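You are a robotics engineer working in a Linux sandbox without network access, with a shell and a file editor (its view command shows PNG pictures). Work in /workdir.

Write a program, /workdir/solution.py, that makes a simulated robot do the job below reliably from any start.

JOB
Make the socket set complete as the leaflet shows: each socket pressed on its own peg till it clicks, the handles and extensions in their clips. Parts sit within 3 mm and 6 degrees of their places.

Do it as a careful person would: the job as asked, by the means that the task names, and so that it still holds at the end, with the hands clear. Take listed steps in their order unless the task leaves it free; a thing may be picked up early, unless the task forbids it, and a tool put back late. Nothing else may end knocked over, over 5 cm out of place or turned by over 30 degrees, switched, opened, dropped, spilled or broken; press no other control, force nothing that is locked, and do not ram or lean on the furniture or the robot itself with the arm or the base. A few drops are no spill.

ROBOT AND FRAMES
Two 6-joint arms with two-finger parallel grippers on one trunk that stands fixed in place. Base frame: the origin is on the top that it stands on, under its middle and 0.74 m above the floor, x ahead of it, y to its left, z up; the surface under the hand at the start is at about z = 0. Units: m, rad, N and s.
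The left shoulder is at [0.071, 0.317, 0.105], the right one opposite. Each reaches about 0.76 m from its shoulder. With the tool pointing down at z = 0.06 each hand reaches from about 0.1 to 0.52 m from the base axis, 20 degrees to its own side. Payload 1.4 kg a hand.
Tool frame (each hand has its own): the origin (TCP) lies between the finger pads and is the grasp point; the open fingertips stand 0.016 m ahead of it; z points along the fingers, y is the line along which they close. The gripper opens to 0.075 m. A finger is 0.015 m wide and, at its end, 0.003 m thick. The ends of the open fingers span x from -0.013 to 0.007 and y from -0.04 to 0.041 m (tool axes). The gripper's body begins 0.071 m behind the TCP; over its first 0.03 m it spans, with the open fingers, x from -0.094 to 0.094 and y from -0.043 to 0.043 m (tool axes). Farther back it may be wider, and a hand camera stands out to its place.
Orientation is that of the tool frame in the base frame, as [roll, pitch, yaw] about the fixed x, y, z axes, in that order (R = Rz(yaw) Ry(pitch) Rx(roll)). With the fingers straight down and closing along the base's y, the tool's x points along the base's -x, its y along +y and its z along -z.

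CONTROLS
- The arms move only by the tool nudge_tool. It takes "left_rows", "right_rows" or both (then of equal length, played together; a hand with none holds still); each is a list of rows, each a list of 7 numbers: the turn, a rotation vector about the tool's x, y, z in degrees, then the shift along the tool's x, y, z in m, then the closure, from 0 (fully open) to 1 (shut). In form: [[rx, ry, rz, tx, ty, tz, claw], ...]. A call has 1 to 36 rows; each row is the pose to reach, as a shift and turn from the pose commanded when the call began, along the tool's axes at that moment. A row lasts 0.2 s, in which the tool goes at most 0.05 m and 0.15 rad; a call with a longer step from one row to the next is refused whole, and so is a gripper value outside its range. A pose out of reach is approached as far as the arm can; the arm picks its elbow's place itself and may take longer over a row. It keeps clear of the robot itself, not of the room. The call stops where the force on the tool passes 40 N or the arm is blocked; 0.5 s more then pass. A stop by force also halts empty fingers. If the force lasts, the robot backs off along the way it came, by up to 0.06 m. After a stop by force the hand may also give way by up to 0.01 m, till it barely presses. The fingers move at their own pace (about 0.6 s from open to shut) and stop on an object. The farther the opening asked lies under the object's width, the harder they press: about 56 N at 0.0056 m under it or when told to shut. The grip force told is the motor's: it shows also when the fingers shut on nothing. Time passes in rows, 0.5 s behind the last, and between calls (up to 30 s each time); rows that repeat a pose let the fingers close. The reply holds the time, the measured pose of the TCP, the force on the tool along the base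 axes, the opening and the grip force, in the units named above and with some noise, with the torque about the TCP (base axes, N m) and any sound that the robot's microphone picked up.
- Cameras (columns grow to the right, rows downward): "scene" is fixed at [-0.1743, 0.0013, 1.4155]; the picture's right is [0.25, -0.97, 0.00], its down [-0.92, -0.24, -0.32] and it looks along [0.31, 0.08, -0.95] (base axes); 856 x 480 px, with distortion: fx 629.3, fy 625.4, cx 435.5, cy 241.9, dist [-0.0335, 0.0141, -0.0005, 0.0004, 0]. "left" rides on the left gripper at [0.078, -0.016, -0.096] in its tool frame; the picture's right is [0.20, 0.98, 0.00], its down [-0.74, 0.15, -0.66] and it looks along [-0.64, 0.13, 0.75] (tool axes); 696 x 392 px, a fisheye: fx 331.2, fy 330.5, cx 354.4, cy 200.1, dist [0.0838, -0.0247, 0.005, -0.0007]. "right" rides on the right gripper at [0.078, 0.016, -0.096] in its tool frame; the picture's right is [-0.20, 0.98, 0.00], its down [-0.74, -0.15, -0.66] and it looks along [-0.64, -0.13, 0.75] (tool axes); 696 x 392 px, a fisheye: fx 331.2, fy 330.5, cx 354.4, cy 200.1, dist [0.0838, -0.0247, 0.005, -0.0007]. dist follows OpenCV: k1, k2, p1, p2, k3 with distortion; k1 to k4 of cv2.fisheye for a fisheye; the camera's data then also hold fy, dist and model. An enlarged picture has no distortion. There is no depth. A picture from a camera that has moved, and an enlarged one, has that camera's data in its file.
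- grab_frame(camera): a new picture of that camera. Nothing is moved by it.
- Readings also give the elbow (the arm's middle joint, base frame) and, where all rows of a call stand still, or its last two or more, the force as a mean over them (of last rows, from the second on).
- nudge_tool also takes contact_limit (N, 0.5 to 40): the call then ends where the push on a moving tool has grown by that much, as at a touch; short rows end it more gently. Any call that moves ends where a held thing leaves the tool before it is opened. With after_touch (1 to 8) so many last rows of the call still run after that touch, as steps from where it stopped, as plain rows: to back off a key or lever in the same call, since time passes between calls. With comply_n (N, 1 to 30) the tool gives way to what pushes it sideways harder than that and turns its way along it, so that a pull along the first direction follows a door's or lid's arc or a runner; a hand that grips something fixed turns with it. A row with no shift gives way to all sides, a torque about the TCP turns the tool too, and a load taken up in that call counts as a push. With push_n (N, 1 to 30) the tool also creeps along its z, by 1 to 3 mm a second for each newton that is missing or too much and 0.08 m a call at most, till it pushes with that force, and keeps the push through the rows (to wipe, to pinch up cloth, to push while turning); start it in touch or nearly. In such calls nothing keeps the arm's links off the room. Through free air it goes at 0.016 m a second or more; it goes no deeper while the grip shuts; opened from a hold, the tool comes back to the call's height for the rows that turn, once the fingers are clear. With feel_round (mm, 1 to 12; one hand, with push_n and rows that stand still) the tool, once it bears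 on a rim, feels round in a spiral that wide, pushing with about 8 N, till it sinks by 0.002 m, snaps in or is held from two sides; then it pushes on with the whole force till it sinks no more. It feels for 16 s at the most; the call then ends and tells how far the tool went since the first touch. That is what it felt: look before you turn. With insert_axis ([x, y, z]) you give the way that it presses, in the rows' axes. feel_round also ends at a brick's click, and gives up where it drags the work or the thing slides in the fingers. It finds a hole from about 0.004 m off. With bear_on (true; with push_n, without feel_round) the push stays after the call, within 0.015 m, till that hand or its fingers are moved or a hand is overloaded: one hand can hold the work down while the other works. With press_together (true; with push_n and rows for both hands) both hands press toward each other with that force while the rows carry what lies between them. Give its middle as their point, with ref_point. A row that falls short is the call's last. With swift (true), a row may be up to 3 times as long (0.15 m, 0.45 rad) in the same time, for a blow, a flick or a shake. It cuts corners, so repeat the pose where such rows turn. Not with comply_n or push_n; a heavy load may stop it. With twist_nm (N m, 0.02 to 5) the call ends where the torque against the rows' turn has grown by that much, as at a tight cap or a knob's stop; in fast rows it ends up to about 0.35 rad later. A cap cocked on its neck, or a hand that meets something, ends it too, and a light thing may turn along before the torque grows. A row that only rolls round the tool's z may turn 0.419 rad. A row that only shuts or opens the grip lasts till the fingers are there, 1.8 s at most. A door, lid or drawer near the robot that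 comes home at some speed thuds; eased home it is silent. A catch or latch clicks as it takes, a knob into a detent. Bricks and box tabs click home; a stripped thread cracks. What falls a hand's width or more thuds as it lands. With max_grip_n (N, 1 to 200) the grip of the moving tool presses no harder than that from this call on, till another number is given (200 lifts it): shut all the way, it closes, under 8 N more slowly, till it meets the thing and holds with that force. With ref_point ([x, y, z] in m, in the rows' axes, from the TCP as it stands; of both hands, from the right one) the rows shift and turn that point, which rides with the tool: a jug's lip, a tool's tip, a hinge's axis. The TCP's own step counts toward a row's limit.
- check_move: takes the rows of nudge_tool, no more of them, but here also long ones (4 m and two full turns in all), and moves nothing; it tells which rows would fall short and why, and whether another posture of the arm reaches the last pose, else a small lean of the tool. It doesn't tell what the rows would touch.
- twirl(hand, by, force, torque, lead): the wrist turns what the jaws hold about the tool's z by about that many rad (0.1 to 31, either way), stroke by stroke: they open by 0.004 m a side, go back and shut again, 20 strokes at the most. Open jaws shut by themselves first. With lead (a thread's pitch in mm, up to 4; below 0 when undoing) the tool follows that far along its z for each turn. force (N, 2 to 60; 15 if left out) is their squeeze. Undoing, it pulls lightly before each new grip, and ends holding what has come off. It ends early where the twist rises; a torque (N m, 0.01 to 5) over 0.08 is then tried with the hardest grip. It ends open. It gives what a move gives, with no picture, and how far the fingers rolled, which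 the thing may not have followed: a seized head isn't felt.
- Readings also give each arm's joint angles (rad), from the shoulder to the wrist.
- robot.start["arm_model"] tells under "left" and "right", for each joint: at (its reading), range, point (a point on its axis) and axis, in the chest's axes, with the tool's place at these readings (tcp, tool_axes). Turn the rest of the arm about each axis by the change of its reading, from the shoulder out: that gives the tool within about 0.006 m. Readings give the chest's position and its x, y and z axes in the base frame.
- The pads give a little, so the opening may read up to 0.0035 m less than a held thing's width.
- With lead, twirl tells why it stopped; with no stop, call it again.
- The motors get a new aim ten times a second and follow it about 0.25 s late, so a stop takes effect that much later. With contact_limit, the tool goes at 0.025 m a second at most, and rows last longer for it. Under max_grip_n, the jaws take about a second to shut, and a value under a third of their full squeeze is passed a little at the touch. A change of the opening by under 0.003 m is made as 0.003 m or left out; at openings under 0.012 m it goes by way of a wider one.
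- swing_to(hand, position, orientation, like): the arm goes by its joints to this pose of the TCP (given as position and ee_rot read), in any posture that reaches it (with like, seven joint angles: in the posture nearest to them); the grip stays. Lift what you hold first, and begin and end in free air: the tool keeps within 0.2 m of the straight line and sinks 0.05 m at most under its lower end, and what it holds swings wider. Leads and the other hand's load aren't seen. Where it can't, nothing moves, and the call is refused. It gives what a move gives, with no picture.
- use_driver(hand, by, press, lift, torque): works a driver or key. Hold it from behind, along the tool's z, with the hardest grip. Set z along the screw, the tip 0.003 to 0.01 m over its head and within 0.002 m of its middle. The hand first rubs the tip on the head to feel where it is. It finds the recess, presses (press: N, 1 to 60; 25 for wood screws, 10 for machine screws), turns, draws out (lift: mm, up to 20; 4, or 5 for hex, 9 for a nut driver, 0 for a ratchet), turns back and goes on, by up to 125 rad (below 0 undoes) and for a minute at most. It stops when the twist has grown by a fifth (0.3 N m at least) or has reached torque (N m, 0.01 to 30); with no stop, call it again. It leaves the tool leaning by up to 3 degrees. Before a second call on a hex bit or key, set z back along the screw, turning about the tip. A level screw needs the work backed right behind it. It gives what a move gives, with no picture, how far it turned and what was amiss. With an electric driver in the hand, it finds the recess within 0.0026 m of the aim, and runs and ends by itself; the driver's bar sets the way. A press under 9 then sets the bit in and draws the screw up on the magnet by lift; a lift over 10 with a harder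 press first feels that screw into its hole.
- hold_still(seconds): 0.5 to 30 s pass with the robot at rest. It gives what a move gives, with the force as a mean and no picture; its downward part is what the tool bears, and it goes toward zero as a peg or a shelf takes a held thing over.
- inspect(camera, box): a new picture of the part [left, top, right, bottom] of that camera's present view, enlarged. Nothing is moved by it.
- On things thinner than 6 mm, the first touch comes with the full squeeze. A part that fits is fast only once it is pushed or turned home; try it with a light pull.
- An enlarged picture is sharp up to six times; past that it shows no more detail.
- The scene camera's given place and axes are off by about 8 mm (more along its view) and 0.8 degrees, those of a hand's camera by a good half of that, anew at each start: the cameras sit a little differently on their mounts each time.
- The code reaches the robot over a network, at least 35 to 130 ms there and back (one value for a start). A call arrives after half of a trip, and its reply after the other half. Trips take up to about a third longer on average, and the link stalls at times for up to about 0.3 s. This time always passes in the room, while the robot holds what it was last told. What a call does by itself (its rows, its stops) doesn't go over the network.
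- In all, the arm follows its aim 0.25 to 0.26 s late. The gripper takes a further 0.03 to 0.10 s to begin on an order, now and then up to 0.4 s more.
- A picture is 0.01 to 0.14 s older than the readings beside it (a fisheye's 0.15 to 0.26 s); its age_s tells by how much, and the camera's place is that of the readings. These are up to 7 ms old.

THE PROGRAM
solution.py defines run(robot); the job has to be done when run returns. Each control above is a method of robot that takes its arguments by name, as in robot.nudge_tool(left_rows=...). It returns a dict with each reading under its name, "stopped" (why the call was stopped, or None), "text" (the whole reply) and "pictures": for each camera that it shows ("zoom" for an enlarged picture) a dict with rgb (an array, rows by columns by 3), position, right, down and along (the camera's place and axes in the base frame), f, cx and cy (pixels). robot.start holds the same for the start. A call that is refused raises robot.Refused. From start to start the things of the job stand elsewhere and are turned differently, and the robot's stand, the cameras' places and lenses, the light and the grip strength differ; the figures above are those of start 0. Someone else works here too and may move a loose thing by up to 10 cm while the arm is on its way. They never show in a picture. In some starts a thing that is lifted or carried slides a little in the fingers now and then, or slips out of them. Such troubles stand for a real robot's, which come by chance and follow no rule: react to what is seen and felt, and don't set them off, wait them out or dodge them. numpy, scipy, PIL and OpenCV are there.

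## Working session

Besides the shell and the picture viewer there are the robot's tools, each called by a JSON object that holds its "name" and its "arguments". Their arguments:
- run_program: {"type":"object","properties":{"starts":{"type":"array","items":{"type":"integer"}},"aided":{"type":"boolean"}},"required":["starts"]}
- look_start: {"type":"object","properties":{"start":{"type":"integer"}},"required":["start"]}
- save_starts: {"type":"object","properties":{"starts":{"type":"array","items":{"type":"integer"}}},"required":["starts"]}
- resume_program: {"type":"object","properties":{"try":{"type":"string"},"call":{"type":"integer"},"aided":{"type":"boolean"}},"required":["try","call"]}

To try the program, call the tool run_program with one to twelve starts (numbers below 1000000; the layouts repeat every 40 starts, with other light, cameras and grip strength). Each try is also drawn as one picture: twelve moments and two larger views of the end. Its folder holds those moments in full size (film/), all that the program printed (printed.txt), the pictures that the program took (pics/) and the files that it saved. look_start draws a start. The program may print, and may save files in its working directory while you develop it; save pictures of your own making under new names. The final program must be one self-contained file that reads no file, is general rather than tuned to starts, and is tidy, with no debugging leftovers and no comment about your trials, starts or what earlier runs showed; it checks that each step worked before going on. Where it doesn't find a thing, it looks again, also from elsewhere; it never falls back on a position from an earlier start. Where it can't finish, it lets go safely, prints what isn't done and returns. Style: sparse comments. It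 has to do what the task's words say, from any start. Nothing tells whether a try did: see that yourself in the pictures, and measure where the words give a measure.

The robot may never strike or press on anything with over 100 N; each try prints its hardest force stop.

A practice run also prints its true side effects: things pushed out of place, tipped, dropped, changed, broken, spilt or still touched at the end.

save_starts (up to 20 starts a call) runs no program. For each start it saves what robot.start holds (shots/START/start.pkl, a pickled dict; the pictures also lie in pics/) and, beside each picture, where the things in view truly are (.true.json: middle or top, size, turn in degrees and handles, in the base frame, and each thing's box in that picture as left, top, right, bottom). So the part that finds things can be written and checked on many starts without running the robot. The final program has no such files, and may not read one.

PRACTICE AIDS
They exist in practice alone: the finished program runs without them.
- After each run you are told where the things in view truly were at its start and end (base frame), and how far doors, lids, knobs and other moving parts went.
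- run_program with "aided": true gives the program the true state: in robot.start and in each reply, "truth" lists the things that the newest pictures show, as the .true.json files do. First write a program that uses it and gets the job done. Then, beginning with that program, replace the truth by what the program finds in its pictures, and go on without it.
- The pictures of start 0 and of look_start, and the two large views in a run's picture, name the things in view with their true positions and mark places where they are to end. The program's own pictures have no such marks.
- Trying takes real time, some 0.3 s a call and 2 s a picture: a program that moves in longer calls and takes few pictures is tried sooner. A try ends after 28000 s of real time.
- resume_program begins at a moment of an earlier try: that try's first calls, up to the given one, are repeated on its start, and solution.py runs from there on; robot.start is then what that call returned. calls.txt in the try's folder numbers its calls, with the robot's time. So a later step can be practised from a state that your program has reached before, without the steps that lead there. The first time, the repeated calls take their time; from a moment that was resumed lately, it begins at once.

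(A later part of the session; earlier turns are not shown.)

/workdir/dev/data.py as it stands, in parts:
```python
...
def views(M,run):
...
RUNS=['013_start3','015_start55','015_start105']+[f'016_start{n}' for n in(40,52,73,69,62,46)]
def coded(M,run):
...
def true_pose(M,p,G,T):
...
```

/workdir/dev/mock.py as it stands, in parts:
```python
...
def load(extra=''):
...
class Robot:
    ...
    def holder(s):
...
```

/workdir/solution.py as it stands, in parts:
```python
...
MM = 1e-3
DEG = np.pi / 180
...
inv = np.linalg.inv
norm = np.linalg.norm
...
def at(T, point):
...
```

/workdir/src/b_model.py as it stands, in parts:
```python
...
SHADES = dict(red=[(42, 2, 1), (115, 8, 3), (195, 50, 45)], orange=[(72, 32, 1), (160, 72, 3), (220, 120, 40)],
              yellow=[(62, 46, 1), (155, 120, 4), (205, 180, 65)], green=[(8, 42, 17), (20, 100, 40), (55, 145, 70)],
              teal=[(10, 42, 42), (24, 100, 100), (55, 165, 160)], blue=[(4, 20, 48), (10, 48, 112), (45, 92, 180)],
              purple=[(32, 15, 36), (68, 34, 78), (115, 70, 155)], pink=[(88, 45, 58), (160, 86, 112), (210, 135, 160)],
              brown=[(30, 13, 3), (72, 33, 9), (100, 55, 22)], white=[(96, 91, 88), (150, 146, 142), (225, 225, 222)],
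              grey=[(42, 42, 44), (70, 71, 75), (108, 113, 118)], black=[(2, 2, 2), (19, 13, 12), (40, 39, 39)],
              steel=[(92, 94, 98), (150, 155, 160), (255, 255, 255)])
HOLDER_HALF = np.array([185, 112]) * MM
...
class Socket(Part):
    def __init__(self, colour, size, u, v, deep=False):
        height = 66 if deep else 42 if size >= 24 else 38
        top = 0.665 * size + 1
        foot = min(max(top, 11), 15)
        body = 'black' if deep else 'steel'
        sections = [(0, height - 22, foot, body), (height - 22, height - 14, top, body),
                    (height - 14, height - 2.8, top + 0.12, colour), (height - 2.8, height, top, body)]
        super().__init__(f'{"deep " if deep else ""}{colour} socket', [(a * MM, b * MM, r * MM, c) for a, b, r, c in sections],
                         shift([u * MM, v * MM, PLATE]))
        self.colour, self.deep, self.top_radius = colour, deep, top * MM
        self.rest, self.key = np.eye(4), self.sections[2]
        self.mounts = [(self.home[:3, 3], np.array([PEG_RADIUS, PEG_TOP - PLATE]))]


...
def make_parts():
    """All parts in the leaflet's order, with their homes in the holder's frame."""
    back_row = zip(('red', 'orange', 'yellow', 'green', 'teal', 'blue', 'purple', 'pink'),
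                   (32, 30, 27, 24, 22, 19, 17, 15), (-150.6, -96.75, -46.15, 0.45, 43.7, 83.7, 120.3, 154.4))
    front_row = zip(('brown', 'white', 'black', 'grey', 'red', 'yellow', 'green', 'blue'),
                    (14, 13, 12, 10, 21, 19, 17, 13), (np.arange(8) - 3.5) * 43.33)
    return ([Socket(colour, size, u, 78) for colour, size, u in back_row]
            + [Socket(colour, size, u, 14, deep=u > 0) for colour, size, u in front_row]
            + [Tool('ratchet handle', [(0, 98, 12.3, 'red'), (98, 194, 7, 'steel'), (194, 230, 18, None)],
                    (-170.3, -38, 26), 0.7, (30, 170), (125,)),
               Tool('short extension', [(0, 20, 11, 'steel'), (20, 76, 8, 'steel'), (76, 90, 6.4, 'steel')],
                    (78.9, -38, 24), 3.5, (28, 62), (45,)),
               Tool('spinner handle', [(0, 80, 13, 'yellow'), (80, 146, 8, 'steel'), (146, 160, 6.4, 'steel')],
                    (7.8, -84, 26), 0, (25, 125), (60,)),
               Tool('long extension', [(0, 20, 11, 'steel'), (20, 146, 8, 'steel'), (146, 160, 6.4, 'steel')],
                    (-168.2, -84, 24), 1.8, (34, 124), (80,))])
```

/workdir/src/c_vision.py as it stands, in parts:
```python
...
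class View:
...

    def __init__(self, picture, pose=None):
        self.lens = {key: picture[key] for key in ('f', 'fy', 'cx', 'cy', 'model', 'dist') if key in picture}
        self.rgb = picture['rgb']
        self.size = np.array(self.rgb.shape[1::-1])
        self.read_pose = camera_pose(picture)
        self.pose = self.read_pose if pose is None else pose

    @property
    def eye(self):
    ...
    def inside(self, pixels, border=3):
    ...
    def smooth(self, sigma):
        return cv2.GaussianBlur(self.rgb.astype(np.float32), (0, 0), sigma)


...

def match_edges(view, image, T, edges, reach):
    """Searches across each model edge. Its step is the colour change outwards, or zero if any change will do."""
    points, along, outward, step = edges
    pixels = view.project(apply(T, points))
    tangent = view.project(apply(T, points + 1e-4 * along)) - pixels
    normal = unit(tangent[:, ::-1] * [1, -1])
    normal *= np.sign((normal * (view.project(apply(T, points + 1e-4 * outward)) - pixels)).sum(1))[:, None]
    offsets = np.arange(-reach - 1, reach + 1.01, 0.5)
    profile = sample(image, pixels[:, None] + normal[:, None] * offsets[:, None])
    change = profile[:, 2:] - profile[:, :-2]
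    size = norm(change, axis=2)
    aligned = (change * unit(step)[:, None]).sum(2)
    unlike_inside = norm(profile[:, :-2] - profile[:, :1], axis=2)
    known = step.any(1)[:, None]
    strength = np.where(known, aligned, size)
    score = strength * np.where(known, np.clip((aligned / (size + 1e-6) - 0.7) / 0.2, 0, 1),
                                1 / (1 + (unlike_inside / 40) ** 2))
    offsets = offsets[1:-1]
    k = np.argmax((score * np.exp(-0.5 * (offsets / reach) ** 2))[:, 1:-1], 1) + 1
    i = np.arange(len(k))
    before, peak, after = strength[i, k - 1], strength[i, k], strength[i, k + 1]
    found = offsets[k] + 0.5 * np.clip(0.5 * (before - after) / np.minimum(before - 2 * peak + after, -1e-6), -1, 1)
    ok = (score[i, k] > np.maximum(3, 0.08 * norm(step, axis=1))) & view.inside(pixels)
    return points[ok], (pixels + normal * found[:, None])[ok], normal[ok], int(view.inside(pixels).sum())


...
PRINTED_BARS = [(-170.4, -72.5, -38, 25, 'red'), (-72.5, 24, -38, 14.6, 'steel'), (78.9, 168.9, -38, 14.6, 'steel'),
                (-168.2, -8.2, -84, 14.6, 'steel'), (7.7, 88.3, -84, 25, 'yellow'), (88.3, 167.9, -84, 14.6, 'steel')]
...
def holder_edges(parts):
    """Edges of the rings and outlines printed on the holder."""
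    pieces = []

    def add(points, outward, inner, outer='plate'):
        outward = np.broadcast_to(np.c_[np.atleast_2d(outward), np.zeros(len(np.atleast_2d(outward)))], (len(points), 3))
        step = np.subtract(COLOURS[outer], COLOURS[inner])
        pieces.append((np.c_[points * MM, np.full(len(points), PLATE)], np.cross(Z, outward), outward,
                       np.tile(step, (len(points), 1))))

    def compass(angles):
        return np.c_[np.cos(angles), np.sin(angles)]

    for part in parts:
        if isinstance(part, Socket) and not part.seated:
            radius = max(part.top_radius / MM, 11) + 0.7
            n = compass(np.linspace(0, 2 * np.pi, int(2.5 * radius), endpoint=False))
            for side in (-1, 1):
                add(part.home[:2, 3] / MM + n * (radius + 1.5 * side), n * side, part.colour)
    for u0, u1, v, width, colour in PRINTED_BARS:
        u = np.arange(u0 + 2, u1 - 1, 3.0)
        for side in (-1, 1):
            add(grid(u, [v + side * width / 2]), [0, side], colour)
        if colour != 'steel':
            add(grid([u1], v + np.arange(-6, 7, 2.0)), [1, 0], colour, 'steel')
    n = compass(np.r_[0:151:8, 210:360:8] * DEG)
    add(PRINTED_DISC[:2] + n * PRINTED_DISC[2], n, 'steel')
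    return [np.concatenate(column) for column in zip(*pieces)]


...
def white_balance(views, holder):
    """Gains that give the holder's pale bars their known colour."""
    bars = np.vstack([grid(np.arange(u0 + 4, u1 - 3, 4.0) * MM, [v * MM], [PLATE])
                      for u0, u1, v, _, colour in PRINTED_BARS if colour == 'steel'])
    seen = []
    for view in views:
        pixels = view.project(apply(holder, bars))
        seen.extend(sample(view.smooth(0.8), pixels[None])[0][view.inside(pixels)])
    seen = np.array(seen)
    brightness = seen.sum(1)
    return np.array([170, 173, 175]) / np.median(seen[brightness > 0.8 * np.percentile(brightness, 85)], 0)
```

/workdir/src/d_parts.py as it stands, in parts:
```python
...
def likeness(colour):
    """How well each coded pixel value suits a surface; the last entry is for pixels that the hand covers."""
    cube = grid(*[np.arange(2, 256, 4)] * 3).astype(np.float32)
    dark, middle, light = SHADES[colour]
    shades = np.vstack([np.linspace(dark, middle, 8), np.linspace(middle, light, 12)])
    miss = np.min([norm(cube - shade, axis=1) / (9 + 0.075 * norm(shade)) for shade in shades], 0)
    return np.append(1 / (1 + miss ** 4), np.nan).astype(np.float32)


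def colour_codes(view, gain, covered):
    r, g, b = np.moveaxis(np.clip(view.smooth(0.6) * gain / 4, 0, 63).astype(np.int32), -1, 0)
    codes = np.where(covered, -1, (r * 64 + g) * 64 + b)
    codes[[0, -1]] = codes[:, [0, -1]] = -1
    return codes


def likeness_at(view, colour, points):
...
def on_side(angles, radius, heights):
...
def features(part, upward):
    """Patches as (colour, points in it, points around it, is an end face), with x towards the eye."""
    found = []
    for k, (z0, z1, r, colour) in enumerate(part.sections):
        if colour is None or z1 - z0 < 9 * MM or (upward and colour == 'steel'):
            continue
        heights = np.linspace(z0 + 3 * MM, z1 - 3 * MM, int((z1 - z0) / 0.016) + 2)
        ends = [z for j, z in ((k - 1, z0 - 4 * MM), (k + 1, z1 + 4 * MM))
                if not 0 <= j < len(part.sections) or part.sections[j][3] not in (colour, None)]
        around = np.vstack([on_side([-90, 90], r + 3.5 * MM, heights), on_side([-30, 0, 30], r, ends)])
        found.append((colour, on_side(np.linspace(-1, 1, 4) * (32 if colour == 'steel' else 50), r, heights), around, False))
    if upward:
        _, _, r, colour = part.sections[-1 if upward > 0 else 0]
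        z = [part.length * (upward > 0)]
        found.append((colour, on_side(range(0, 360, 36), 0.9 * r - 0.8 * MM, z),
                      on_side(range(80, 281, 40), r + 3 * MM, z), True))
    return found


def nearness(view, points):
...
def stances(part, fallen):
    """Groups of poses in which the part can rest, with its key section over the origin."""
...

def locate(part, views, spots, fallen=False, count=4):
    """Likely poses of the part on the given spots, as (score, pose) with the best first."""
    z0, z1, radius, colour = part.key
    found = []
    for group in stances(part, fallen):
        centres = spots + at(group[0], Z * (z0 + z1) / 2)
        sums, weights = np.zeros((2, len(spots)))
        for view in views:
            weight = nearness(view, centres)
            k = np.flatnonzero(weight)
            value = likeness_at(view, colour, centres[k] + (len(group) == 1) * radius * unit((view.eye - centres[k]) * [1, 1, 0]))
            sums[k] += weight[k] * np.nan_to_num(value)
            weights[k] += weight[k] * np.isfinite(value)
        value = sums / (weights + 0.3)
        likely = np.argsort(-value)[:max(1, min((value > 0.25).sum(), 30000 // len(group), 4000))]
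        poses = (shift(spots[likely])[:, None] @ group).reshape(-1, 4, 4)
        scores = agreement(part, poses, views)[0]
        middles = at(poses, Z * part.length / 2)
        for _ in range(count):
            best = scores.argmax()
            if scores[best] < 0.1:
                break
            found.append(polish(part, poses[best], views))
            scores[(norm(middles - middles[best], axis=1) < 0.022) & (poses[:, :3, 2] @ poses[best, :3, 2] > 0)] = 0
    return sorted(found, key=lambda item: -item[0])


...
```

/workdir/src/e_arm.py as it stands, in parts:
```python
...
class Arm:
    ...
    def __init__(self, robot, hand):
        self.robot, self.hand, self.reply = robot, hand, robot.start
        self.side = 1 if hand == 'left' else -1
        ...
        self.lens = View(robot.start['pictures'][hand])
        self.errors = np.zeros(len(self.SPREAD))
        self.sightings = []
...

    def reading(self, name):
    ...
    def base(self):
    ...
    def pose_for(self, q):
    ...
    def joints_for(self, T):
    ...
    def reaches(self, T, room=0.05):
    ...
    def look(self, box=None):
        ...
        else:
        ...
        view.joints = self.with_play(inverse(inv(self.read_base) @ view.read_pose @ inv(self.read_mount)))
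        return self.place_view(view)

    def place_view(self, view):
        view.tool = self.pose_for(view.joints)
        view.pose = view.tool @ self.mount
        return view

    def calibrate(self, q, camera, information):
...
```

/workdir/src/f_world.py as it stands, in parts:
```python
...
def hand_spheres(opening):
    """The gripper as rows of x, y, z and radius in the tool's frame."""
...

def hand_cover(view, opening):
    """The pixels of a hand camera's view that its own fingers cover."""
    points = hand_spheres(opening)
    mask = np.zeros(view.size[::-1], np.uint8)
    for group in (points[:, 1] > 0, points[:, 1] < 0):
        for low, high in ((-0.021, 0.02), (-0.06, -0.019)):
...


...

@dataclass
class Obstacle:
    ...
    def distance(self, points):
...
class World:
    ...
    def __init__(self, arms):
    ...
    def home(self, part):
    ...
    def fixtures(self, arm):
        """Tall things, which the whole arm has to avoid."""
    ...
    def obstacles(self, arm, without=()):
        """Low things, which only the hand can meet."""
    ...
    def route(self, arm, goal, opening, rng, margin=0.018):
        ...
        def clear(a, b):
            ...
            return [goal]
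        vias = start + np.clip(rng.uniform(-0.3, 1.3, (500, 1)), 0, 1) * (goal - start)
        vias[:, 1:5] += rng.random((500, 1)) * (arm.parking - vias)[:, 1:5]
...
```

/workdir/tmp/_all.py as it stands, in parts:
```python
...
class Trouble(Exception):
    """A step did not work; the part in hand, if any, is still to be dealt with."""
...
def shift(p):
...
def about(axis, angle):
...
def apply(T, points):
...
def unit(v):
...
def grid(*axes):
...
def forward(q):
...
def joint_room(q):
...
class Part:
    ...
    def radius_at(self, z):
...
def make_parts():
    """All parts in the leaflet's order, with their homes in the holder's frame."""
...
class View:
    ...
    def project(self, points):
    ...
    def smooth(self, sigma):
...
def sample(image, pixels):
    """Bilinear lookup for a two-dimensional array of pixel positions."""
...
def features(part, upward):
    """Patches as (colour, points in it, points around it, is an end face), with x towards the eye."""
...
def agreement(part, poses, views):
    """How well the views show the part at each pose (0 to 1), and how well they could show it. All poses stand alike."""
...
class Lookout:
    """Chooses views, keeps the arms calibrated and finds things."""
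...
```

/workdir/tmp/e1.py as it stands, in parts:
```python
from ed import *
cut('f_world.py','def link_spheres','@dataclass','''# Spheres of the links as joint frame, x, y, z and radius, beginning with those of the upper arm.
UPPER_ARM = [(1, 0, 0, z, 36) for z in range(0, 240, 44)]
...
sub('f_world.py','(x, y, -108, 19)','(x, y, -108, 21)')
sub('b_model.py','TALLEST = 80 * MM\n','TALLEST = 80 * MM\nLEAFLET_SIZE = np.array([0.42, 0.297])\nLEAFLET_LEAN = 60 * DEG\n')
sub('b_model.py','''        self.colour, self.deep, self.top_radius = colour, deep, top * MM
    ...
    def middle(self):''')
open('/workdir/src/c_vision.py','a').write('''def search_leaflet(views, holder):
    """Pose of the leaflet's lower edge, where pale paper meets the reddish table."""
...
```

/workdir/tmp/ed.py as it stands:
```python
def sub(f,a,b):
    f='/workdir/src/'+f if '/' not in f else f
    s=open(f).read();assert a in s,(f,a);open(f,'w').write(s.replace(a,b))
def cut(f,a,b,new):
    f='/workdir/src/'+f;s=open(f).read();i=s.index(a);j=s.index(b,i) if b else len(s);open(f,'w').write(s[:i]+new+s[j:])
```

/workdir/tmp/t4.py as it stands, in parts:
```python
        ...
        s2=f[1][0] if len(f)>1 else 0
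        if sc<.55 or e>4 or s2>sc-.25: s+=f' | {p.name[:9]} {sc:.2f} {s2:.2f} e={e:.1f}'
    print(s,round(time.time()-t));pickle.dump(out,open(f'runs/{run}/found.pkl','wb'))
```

View /workdir/tmp/a.png

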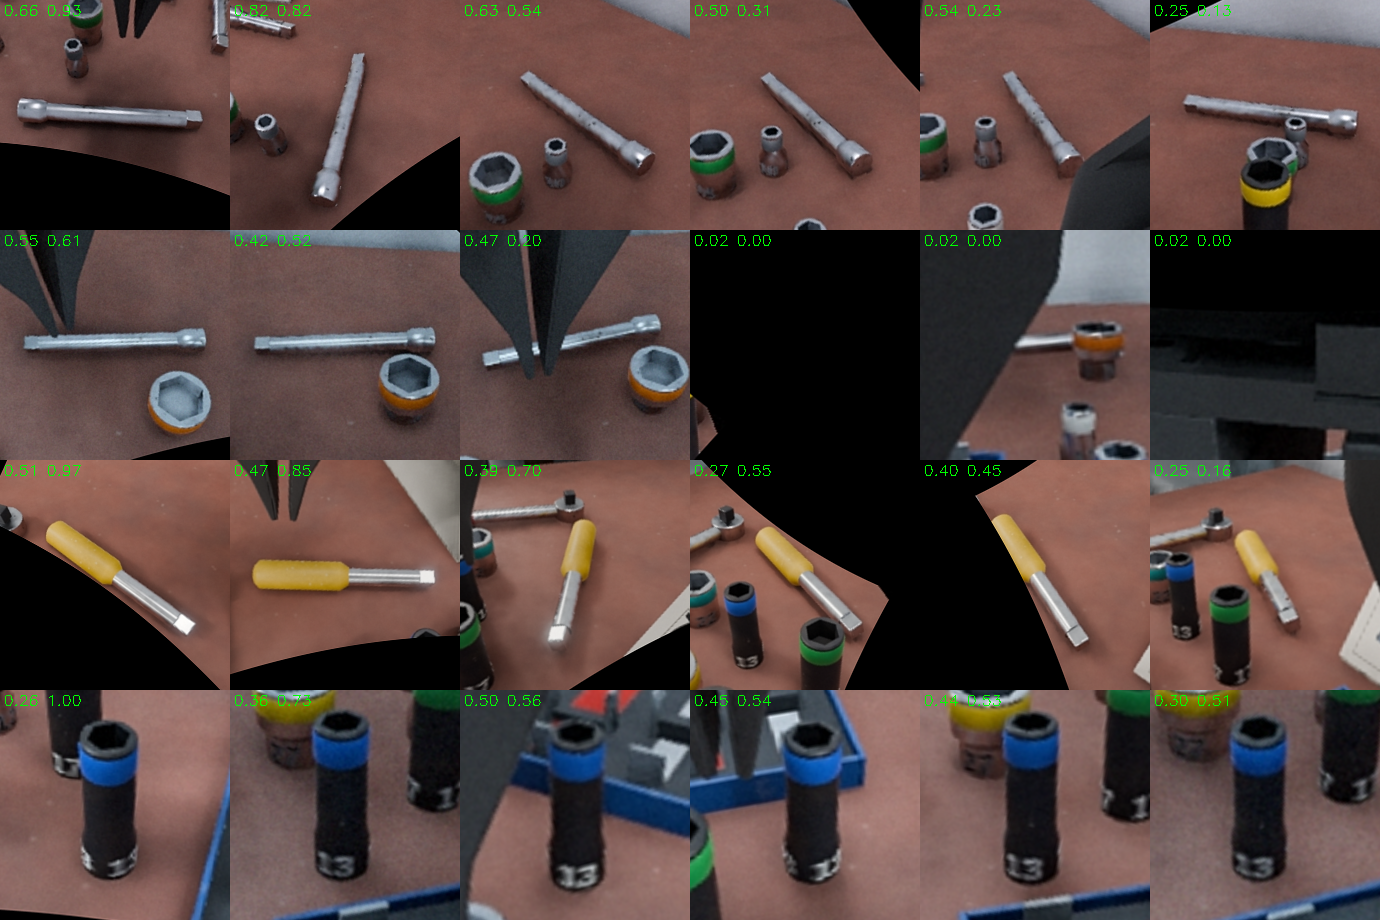

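```bash
cd /workdir; python - <<'E'
import sys;sys.path[:0]=['tmp']
from ed import *
sub('b_model.py','[(0, height - 22, foot, body), (height - 22, height - 14, top, body),','[(0, 20, foot, body), (20, height - 14, top, body),')
sub('b_model.py','(155, 120, 4), (205, 180, 65)]','(160, 122, 4), (218, 182, 70)]')
cut('d_parts.py','    z0, z1, radius, colour = part.key','        poses = (shift(spots[likely])','''    z0, z1, radius, colour = part.key
    found = []
    for group in stances(part, fallen):
        centres = spots + at(group[0], Z * (z0 + z1) / 2)
        value = presence(colour, centres, radius * (len(group) == 1), views)
        likely = np.argsort(-value)[:max(1, (value > 0.25).sum())]
        around = centres[likely, None] + on_side(range(0, 360, 60), radius + 0.015, [0])
        value = value[likely] - presence(colour, around.reshape(-1, 3), 0, views).reshape(-1, 6).mean(1)
        likely = likely[np.argsort(-value)[:min(30000 // len(group), 1500)]]
''')
sub('d_parts.py','def locate(','''def presence(colour, centres, radius, views):
    """How much the views show the colour at the near side of upright cylinders."""
    sums, weights = np.zeros((2, len(centres)))
    for view in views:
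        weight = nearness(view, centres)
        k = np.flatnonzero(weight)
        value = likeness_at(view, colour, centres[k] + radius * unit((view.eye - centres[k]) * [1, 1, 0]))
        sums[k] += weight[k] * np.nan_to_num(value)
        weights[k] += weight[k] * np.isfinite(value)
    return sums / (weights + 0.3)


def locate(''')
E
sed -i 's/sc<.55 or e>4 or s2>sc-.25/sc<.5 or e>5 or s2>sc-.12/' tmp/t4.py; python tmp/t4.py 0 5 > tmp/o1.txt & sleep 1; python tmp/t4.py 5 9; wait; cat tmp/o1.txt
```

```text
016_start73 20
016_start69 16
016_start62 20
016_start46 | ratchet h 0.61 0.52 e=3.8 | deep yell 0.49 0.00 e=-1.0 | deep blue 0.49 0.00 e=-1.0 18
013_start3 | ratchet h 0.76 0.62 e=6.7 22
015_start55 17
015_start105 19
016_start40 | ratchet h 0.56 0.45 e=6.1 | spinner h 0.29 0.20 e=10.7 | deep red  0.47 0.00 e=-1.0 | deep yell 0.50 0.00 e=-1.0 | deep blue 0.50 0.00 e=-1.0 17
016_start52 | deep red  0.48 0.00 e=-1.0 | deep gree 0.48 0.00 e=-1.0 16
```

```bash
cd /workdir; cat > tmp/t5.py <<'E'
import sys;sys.path[:0]=['/workdir/dev']
from data import *
M=load();from _all import *
np.set_printoptions(linewidth=200,suppress=True,precision=2)
for run,name in eval(sys.argv[1]):
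    V,D,G,T=coded(M,run);p=next(p for p in make_parts() if p.name.startswith(name));P=true_pose(M,p,G,T)
    if P is None: P=pickle.load(open(f'runs/{run}/found.pkl','rb'))[p.name]
    r=[(agreement(p,P[None],[v]),v) for v in V];r.sort(key=lambda t:-t[0][1][0])
    for _,v in r[:2]:
        s=unit(v.eye-at(P,Z*p.length/2));f=(s+Z)@P[:3,:3];F=P@about(Z,np.arctan2(f[1],f[0]))
        for c,a,b,e in features(p,int(round(P[2,2]/1.4))):
            col=sample(v.smooth(.6),v.project(apply(F,a))[None])[0]*v.gain
            print(name,c,np.nanmean(likeness_at(v,c,apply(F,a))).round(2),np.nanmean(likeness_at(v,c,apply(F,b))).round(2),col[::max(1,len(col)//5)][:5].astype(int).tolist())
E
python tmp/t5.py "[('016_start40','spin'),('016_start40','rat'),('016_start40','deep red')]"
```

```text
spin yellow 0.31 0.06 [[137, 100, 68], [158, 127, 48], [177, 147, 63], [196, 173, 120], [188, 159, 89]]
spin steel 0.84 0.02 [[159, 140, 85], [152, 156, 160], [157, 161, 164], [174, 157, 116], [167, 169, 171]]
spin steel 1.0 0.17 [[235, 237, 235], [230, 233, 232], [235, 237, 236], [231, 233, 232], [235, 237, 236]]
spin yellow 0.24 0.03 [[100, 66, 49], [125, 91, 56], [158, 129, 42], [177, 150, 87], [174, 146, 77]]
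spin steel 0.83 0.03 [[147, 121, 67], [128, 123, 123], [142, 145, 149], [177, 159, 112], [194, 196, 197]]
spin steel 1.0 0.22 [[218, 219, 217], [218, 219, 217], [219, 221, 220], [218, 219, 218], [219, 221, 220]]
rat red 0.46 0.07 [[156, 78, 73], [142, 47, 41], [139, 52, 48], [107, 19, 12], [82, 17, 12]]
rat steel 0.7 0.29 [[126, 126, 128], [137, 142, 144], [134, 137, 139], [121, 114, 110], [70, 42, 36]]
rat red 0.52 0.34 [[173, 74, 65], [159, 61, 54], [168, 64, 57], [145, 35, 27], [96, 4, 0]]
rat steel 0.85 0.04 [[118, 110, 111], [133, 137, 139], [134, 138, 141], [136, 139, 140], [121, 101, 83]]
deep red black 0.65 0.0 [[53, 42, 40], [15, 10, 11], [12, 6, 5], [82, 55, 48], [14, 8, 6]]
deep red black 0.83 0.0 [[17, 11, 12], [18, 12, 12], [13, 8, 9], [14, 9, 9], [55, 43, 39]]
deep red red 0.7 0.06 [[83, 10, 5], [107, 7, 0], [69, 9, 7], [100, 5, 0], [40, 9, 7]]
deep red black 0.38 0.0 [[41, 33, 33], [93, 62, 57], [124, 121, 120], [20, 21, 21], [106, 105, 104]]
deep red black 0.56 0.06 [[36, 23, 22], [34, 22, 21], [24, 13, 14], [87, 75, 72], [26, 16, 16]]
deep red black 0.58 0.0 [[34, 23, 21], [116, 23, 11], [29, 19, 18], [28, 18, 18], [91, 62, 55]]
deep red red 0.53 0.03 [[140, 24, 10], [68, 59, 61], [116, 9, 0], [110, 20, 12], [112, 21, 11]]
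deep red black 0.2 0.0 [[84, 82, 83], [96, 61, 56], [126, 90, 82], [80, 81, 82], [9, 9, 11]]
```

```bash
cd /workdir; python - <<'E'
import sys;sys.path[:0]=['tmp']
from ed import *
sub('b_model.py','''              steel=[(92, 94, 98), (150, 155, 160), (255, 255, 255)])''','''              steel=[(92, 94, 98), (150, 155, 160), (255, 255, 255)],
              red_grip=[(55, 3, 2), (150, 15, 10), (205, 60, 52), (180, 72, 64), (135, 42, 37)],
              yellow_grip=[(80, 60, 2), (165, 130, 5), (218, 182, 65), (200, 175, 110), (150, 122, 48)])''')
sub('b_model.py',"(0, 98, 12.3, 'red')","(0, 98, 12.3, 'red_grip')");sub('b_model.py',"(0, 80, 13, 'yellow')","(0, 80, 13, 'yellow_grip')")
sub('b_model.py','(160, 122, 4), (218, 182, 70)]','(155, 120, 4), (210, 180, 65)]')
sub('d_parts.py','''    dark, middle, light = SHADES[colour]
    shades = np.vstack([np.linspace(dark, middle, 8), np.linspace(middle, light, 12)])
''','''    shades = np.linspace(SHADES[colour][:-1], SHADES[colour][1:], 10).reshape(-1, 3)
''')
sub('d_parts.py','''    if upward:
        _, _, r, colour = part.sections[-1 if upward > 0 else 0]
        z =''','''    _, _, r, colour = part.sections[-1 if upward > 0 else 0]
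    if upward and colour == 'steel':
        z =''')
E
python tmp/t4.py 0 5 > tmp/o1.txt & sleep 1; python tmp/t4.py 5 9; wait; cat tmp/o1.txt
```

```text
016_start73 20
016_start69 15
016_start62 16
016_start46 16
013_start3 | ratchet h 0.81 0.63 e=6.2 21
015_start55 16
015_start105 17
016_start40 16
016_start52 16
```

```bash
cd /workdir; python - <<'E'
import sys;sys.path[:0]=['tmp']
from ed import *
cut('c_vision.py','def match_edges','@dataclass','''def match_edges(view, image, T, edges, reach):
    """Searches across each model edge for the change in colour that the edges' judge likes best."""
    points, along, outward, judge = edges
    pixels = view.project(apply(T, points))
    tangent = view.project(apply(T, points + 1e-4 * along)) - pixels
    normal = unit(tangent[:, ::-1] * [1, -1])
    normal *= np.sign((normal * (view.project(apply(T, points + 1e-4 * outward)) - pixels)).sum(1))[:, None]
    offsets = np.arange(-reach - 1, reach + 1.01, 0.5)
    strength, score = judge(sample(image, pixels[:, None] + normal[:, None] * offsets[:, None]))
    offsets = offsets[1:-1]
    k = np.argmax((score * np.exp(-0.5 * (offsets / reach) ** 2))[:, 1:-1], 1) + 1
    i = np.arange(len(k))
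    before, peak, after = strength[i, k - 1], strength[i, k], strength[i, k + 1]
    found = offsets[k] + 0.5 * np.clip(0.5 * (before - after) / np.minimum(before - 2 * peak + after, -1e-6), -1, 1)
    x, y = np.clip(pixels + 0.5, 0, view.size - 1).astype(int).T
    visible = view.inside(pixels) & (view.codes[y, x] >= 0)
    ok = (score[i, k] > 1) & visible
    return points[ok], (pixels + normal * found[:, None])[ok], normal[ok], int(visible.sum())


''')
sub('c_vision.py','''    return [np.concatenate(column) for column in zip(*pieces)]
''','''    *geometry, steps = [np.concatenate(column) for column in zip(*pieces)]

    def judge(profile):
        change = profile[:, 2:] - profile[:, :-2]
        aligned = (change * unit(steps)[:, None]).sum(2)
        likely = np.clip((aligned / (norm(change, axis=2) + 1e-6) - 0.7) / 0.2, 0, 1)
        return aligned, aligned * likely / np.maximum(3, 0.08 * norm(steps, axis=1))[:, None]

    return *geometry, judge
''')
sub('c_vision.py','''    for u0, u1, v, width, colour in PRINTED_BARS:
        u = np.arange(u0 + 2, u1 - 1, 3.0)
''','''    covered = [part.home[:2, 3] / MM for part in parts if part.seated]
    for u0, u1, v, width, colour in PRINTED_BARS:
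        if any(abs(v - start[1]) < 1 and -1 < u0 - start[0] < 100 for start in covered):
            continue
        u = np.arange(u0 + 2, u1 - 1, 3.0)
''')
sub('d_parts.py','''def colour_codes(view, gain, covered):
    r, g, b = np.moveaxis(np.clip(view.smooth(0.6) * gain / 4, 0, 63).astype(np.int32), -1, 0)
    codes = np.where(covered, -1, (r * 64 + g) * 64 + b)
    codes[[0, -1]] = codes[:, [0, -1]] = -1
    return codes
''','''def colour_codes(image):
    return np.clip(image / 4, 0, 63).astype(np.int32) @ np.int32([64 * 64, 64, 1])
''')
sub('c_vision.py','''        self.pose = self.read_pose if pose is None else pose
''','''        self.pose = self.read_pose
        self.gain = np.ones(3, np.float32)
''')
sub('c_vision.py','def __init__(self, picture, pose=None)','def __init__(self, picture)')
sub('c_vision.py','cv2.GaussianBlur(self.rgb.astype(np.float32), (0, 0), sigma)','cv2.GaussianBlur(self.rgb * self.gain, (0, 0), sigma)')
sub('c_vision.py','''    return np.array([170, 173, 175]) / np.median(seen[brightness > 0.8 * np.percentile(brightness, 85)], 0)''','''    return np.float32([170, 173, 175] / np.median(seen[brightness > 0.8 * np.percentile(brightness, 85)], 0))''')
sub('e_arm.py','''        return self.place_view(view)

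    def place_view(self, view):
        view.tool = self.pose_for(view.joints)
        view.pose = view.tool @ self.mount
        return view
''','''        view.opening = self.reading('gripper_width')
        return self.place_view(view)

    def place_view(self, view):
        view.tool = self.pose_for(view.joints)
        view.pose = view.tool @ self.mount
        view.gain = self.gain
        view.codes = np.where(hand_cover(view), -1, colour_codes(view.smooth(0.6)))
        return view
''')
sub('e_arm.py','''        self.errors = np.zeros''','''        self.gain = np.ones(3, np.float32)
        self.errors = np.zeros''')
sub('f_world.py','''def hand_cover(view, opening):
    """The pixels of a hand camera's view that its own fingers cover."""
    points = hand_spheres(opening)
    mask = np.zeros(view.size[::-1], np.uint8)
''','''def hand_cover(view):
    """The pixels of a hand camera's view that its own fingers cover, and the picture's border."""
    points = hand_spheres(view.opening)
    mask = np.pad(np.zeros(view.size[::-1] - 2, np.uint8), 1, constant_values=1)
''')
sub('f_world.py','''        vias = start + np.clip(''','''        for rise in (0.02, 0.04, 0.065, 0.1):
            a, b = (q - np.eye(6)[1] * rise / norm(forward(q)[:2, 3]) for q in (start, goal))
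            if min(joint_room(a), joint_room(b)) > 0.03 and clear(a, b) and clear(start, a) and clear(b, goal):
                return [a, b, goal]
        vias = start + np.clip(''')
open('src/d_parts.py','a').write('''def part_edges(part, pose, view):
    """The part's outlines and colour borders as the view shows them, each with the colour just inside it."""
    eye = at(inv(pose), view.eye)
    facing, across = np.arctan2(eye[1], eye[0]) / DEG, np.hypot(eye[0], eye[1])
    pieces = []

    def add(points, along, outward, colour):
        pieces.append((points, *np.broadcast_arrays(along, outward, points)[:2], np.full(len(points), colour, object)))

    for k, (z0, z1, r, colour) in enumerate(part.sections):
        limb = np.arccos(min(r / across, 1)) / DEG
        plain = colour in ('steel', None) or (colour == 'black' and part.key[3] != 'black')
        arc = facing + np.linspace(-0.85, 0.85, 25) * limb
        if not plain or z1 - z0 > 9 * MM:
            sides = on_side([facing - limb, facing + limb], r, np.linspace(z0 + 2 * MM, z1 - 2 * MM, int((z1 - z0) / 0.002)))
            add(sides, Z, sides * [1, 1, 0], None if plain else colour)
        for z, way in ((z0, -1), (z1, 1)):
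            if not plain or (k, way) == (0, -1):
                ring = on_side(arc, r - 0.7 * MM * (z == 0), [z])
                add(ring, np.cross(Z, ring), way * Z, None if plain else colour)
    *geometry, colours = [np.concatenate(column) for column in zip(*pieces)]

    def judge(profile):
        strength = norm(profile[:, 2:] - profile[:, :-2], axis=2)
        codes = np.pad(colour_codes(profile), ((0, 0), (4, 4)), 'edge')
        likely = np.full(strength.shape, 0.6)
        for colour in set(colours) - {None}:
            like = likeness(colour)[codes[colours == colour]]
            likely[colours == colour] = like[:, :-10] * (1 - 0.8 * like[:, 10:])
        return strength, strength * likely / 2

    return *geometry, judge


''')
open('src/g_plan.py','w').write('''# ---------------------------------------------------------------- grasps

TIP = 16 * MM
HOVER = 40 * MM
LEAST_MERIT = 0.0


def raised(T, height):
    return shift(np.multiply.outer(height, Z)) @ T


@dataclass
class Grasp:
    hold: np.ndarray  # the part's pose in the tool's frame
    width: float
    cost: float


def grasps_for(part):
    found = []
    if isinstance(part, Tool):
        for along, flip, tilt, roll in grid(part.grips, [0, np.pi], np.array([0, 15, 30]) * DEG, np.array([0, -15, 15]) * DEG):
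            radius = part.radius_at(along)
            beyond = min(at(part.rest, Z * along)[2] - 2.5 * MM, 8 * MM) - abs(roll) * (radius + 4 * MM)
            tool = (about(Z, roll) @ shift(Z * along) @ about(Y, -np.pi / 2) @ about(Z, flip)
                    @ shift(Z * beyond) @ about(Y, -tilt) @ shift(-Z * TIP))
            found.append(Grasp(inv(tool), 2 * radius, 8 * abs(roll) + 3 * abs(tilt - 15 * DEG)))
        return found
    narrow = part.top_radius < part.sections[0][2]
    for lean in np.array([0, 10, 20, 30, 40]) * DEG:
        along = part.length - (13 if narrow and not part.deep else 17) * MM
        tool = shift(Z * along) @ about(Y, np.pi - lean) @ shift(-Z * TIP)
        found.append(Grasp(inv(tool), 2 * part.top_radius, 4 * abs(lean - 15 * DEG)))
    return found


def approaches(world, arm, part, pose, grasps, spare):
    """For each grasp, the merit and the pose of the best tool pose for the part at this place."""
    spins = np.arange(36 if isinstance(part, Socket) else 1) * 10 * DEG
    tools = (pose @ about(Z, spins))[None] @ inv(np.array([grasp.hold for grasp in grasps]))[:, None]
    merits = np.full(tools.shape[:2], -np.inf)
    possible = (tools[..., 2, 2] < -0.5) & arm.reaches(raised(tools, -4 * MM)) & arm.reaches(raised(tools, HOVER))
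    widths = np.array([grasp.width for grasp in grasps])
    for width in set(widths[possible.any(1)]):
        chosen = possible & (widths == width)[:, None]
        q = arm.joints_for(raised(tools[chosen], np.array([[0], [0.012], [0.025], [HOVER]])))
        slack = world.slack(arm, q.reshape(-1, 6), width + spare, without=[part]).reshape(4, -1).min(0)
        strain = (2 * abs(q[0, :, 4]) + 0.7 * q[0, :, 5] ** 2 + 10 * np.maximum(0.2 - joint_room(q).min(0), 0))
        merits[chosen] = np.where(slack > 1.5 * MM, 6 + np.minimum(slack, 9 * MM) / MM - strain, -np.inf)
    best = merits.argmax(1)
    return merits[np.arange(len(best)), best], tools[np.arange(len(best)), best]


@dataclass
class Leg:
    """One carry of a part by one arm."""
    merit: float
    arm: Arm = None
    grasp: Grasp = None
    source: np.ndarray = None
    target: np.ndarray = None
    rest: np.ndarray = None  # the part's pose at the end, if that is not its home


TAKING_SPARE = 13 * MM
LEAVING_SPARE = 7 * MM


def best_leg(grasps, sources, targets, rest=None):
    legs = [Leg(-np.inf)]
    for arm in sources:
        merits = np.minimum(sources[arm][0], targets[arm][0]) - [grasp.cost for grasp in grasps]
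        k = merits.argmax()
        legs.append(Leg(merits[k], arm, grasps[k], sources[arm][1][k], targets[arm][1][k], rest))
    return max(legs, key=lambda leg: leg.merit)


def resting_places(world, part, rng, count):
    """Free poses on the table where the part can be set down for a new grip."""
    x, y, yaw = rng.uniform([0.11, -0.45, -np.pi], [0.45, 0.45, np.pi], (1500, 3)).T
    poses = shift(np.c_[x, y + world.table_middle[1], 0 * x]) @ about(Z, yaw) @ shift(
        -at(part.rest, Z * part.length / 2) * [1, 1, 0]) @ part.rest
    axis = apply(poses, np.outer(np.linspace(0, part.length, 6), Z))
    things = world.fixtures(None) + world.obstacles(None, [part])[1:]
    room = np.min([thing.distance(axis).min(1) for thing in things], 0) - part.radius
    reach = np.array([norm(axis.mean(1) - arm.base[:3, 3], axis=1) for arm in world.arms])
    needed = np.argmin([norm(at(T, Z * part.length / 2) - [arm.base[:3, 3] for arm in world.arms], axis=1)
                        for T in (part.pose, world.home(part))], 1)
    awkward = abs(reach[needed] - 0.32).max(0) + np.maximum(0.06 - room, 0) * 2 + 0.04 * rng.random(len(x))
    return poses[room > 0.02][np.argsort(awkward[room > 0.02])[:count]]


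def plan_leg(world, part, rng):
    """The next carry: to the part's home if one grasp can do that, else to a place from where one can."""
    grasps = grasps_for(part)

    def options(pose, spare):
        return {arm: approaches(world, arm, part, pose, grasps, spare) for arm in world.arms}

    sources, homes = options(part.pose, TAKING_SPARE), options(world.home(part), LEAVING_SPARE)
    best = best_leg(grasps, sources, homes)
    merit = best.merit
    if merit < 6 and best_leg(grasps, sources, sources).merit > merit + 3:
        for tried, pose in enumerate(resting_places(world, part, rng, 40)):
            there = options(pose, TAKING_SPARE)
            leg = best_leg(grasps, sources, there, pose)
            total = min(leg.merit, best_leg(grasps, there, homes).merit) - 3
            if total > merit:
                best, merit = leg, total
            if merit > 7 - 0.25 * tried:
                break
    if merit == -np.inf:
        raise Trouble(f'no way to carry the {part.name} home')
    return best


''')
E
cat > tmp/t_plan.py <<'E'
import sys;sys.path[:0]=['/workdir/dev']
from data import *
M=load();from _all import *
for run in RUNS[int(sys.argv[1]):int(sys.argv[2])]:
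    D=pickle.load(open(f'runs/{run}/log.pkl','rb'));F=pickle.load(open(f'runs/{run}/found.pkl','rb'))
    r=Robot(M,int(run.split('start')[1]));L=Lookout(r);w=L.world;w.holder=D['holder'];w.table_middle=w.holder[:3,3];w.surveyed=True
    w.leaflet=D.get('leaflet',w.holder@shift(Y*.16));t=time.time();s=run
    for a,e in zip(L.arms,D['errors']):a.errors=e
    for p in w.parts:p.pose=F[p.name]
    for p in w.parts:
        s+=' '+p.name[:3]+':'
        try:
            for _ in range(4):
                leg=plan_leg(w,p,L.rng);s+=f'{leg.arm.hand[0]}{leg.merit:.0f}'
                if leg.rest is None: break
                p.pose=leg.rest
        except Trouble as e: s+='XXX'
        p.pose=w.home(p);p.seated=True
    print(s,round(time.time()-t))
E
python tmp/t_plan.py 0 5 > tmp/o1.txt & sleep 1; python tmp/t_plan.py 5 9; wait; cat tmp/o1.txt
```

```text
016_start73 red:l14 ora:r12 yel:l14 gre:r13 tea:l15 blu:r14 pur:l14 pin:r14 bro:l15 whi:r12 bla:l15 gre:r15 dee:l15 dee:r14 dee:l15 dee:l15 rat:l12 sho:r5 spi:l11 lon:r11l6 10
016_start69 red:l14 ora:r13l11 yel:l14 gre:r14 tea:l14 blu:r14 pur:l14 pin:r14 bro:l14 whi:XXX bla:l15 gre:l15 dee:l15 dee:r15 dee:l15 dee:l15 rat:l11 sho:r5 spi:l8l12 lon:r11l10 11
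016_start62 red:XXX ora:r14 yel:r14 gre:r14 tea:l15r14 blu:r13 pur:l14r13 pin:r13 bro:l15 whi:r15 bla:l11 gre:r15 dee:r15 dee:r14 dee:r14 dee:r13 rat:l11 sho:r2 spi:l13r9 lon:r10r10 9
016_start46 red:l14 ora:r11 yel:l14 gre:r14 tea:l13 blu:r14 pur:l7 pin:r13 bro:l15 whi:r14 bla:l14 gre:r15 dee:l14 dee:r14 dee:l13 dee:l13 rat:l12 sho:r10r4 spi:l10 lon:r4l7 9
013_start3 red:XXX ora:r14 yel:r14 gre:r14 tea:r12 blu:r14 pur:l11r13 pin:r14 bro:l14 whi:r15 bla:l15 gre:r15 dee:r15 dee:r14 dee:r14 dee:r15 rat:l8 sho:r4 spi:l13r11 lon:r6 10
015_start55 red:XXX ora:r14 yel:r14 gre:r14 tea:r12 blu:r14 pur:r13 pin:r14 bro:XXX whi:r15 bla:r14 gre:r15 dee:r15 dee:r14 dee:r12 dee:r15 rat:l8 sho:r5 spi:l5r10 lon:r10r9 9
015_start105 red:XXX ora:r14 yel:l11 gre:r14 tea:r12 blu:r14 pur:r7 pin:r14 bro:r15 whi:r15 bla:l13 gre:r15 dee:r15 dee:r14 dee:r14 dee:r15 rat:l8 sho:r4 spi:r8 lon:r6 8
016_start40 red:l15 ora:r14l12 yel:l14 gre:l14 tea:l14 blu:r10 pur:l14 pin:r14 bro:l14 whi:l15 bla:l15 gre:r11 dee:l15 dee:r15 dee:l15 dee:l15 rat:l10 sho:r11l5 spi:l12l12 lon:r11l10 12
016_start52 red:XXX ora:r13r12 yel:l14 gre:r14 tea:l14 blu:XXX pur:l14 pin:r14 bro:l15 whi:r11 bla:l15 gre:r15 dee:l15 dee:r14 dee:l15 dee:l15 rat:l11 sho:r5 spi:l12 lon:r9l7 11
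```

```bash
cd /workdir; cat > tmp/m6.py <<'E'
import sys;sys.path[:0]=['/workdir/dev']
from data import *
M=load();from _all import *
out=[]
for run in RUNS:
    V,D,G,T=views(M,run);r=Robot(M,int(run.split('start')[1]));L=Lookout(r)
    for a,e in zip(L.arms,D['errors']):a.errors=e
    c=L.world.pole
    for v in V:
        p=v.project(np.array([c,c+Z*.12]))
        if v.inside(p,30).all() and (abs(p[:,0]-354)>110).all(): out.append((abs(unit(v.eye-c)[0])+norm(v.eye-c),0,v,c,L))
        for a in L.arms:
            b=a.base[:3,3];p=v.project(np.array([b,b*[1,1,0]]))
            if v.inside(p,30).all() and (abs(p[:,0]-354)>90).all() and a.hand==v.hand: out.append((norm(v.eye-b),1,v,b*[1,1,0],L))
ims=[]
for kind in(0,1):
  for _,k,v,c,L in sorted([o for o in out if o[1]==kind],key=lambda o:o[0])[:(4,2)[kind]]:
    im=v.rgb.copy()
    def dots(P,col):
        for p in v.project(P): cv2.circle(im,tuple(p.astype(int)),1,col,-1)
    for z in((0,.04),(0,.05,.1))[k]: dots(c+on_side(range(0,360,10),(.05,.04)[k],[z]),(0,255,0))
    if k==0:
        for x in(-.04,0,.04): dots(c+grid([x],[0],np.arange(0,.3,.02)),(255,255,0))
    ims.append(im)
print(L.arms[0].read_base[:3,3])
cv2.imwrite('tmp/a.png',np.vstack([np.hstack(ims[i:i+2]) for i in(0,2,4)])[...,::-1])
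E
python tmp/m6.py
```

```text
[0.0599 0.3    0.1051]
```

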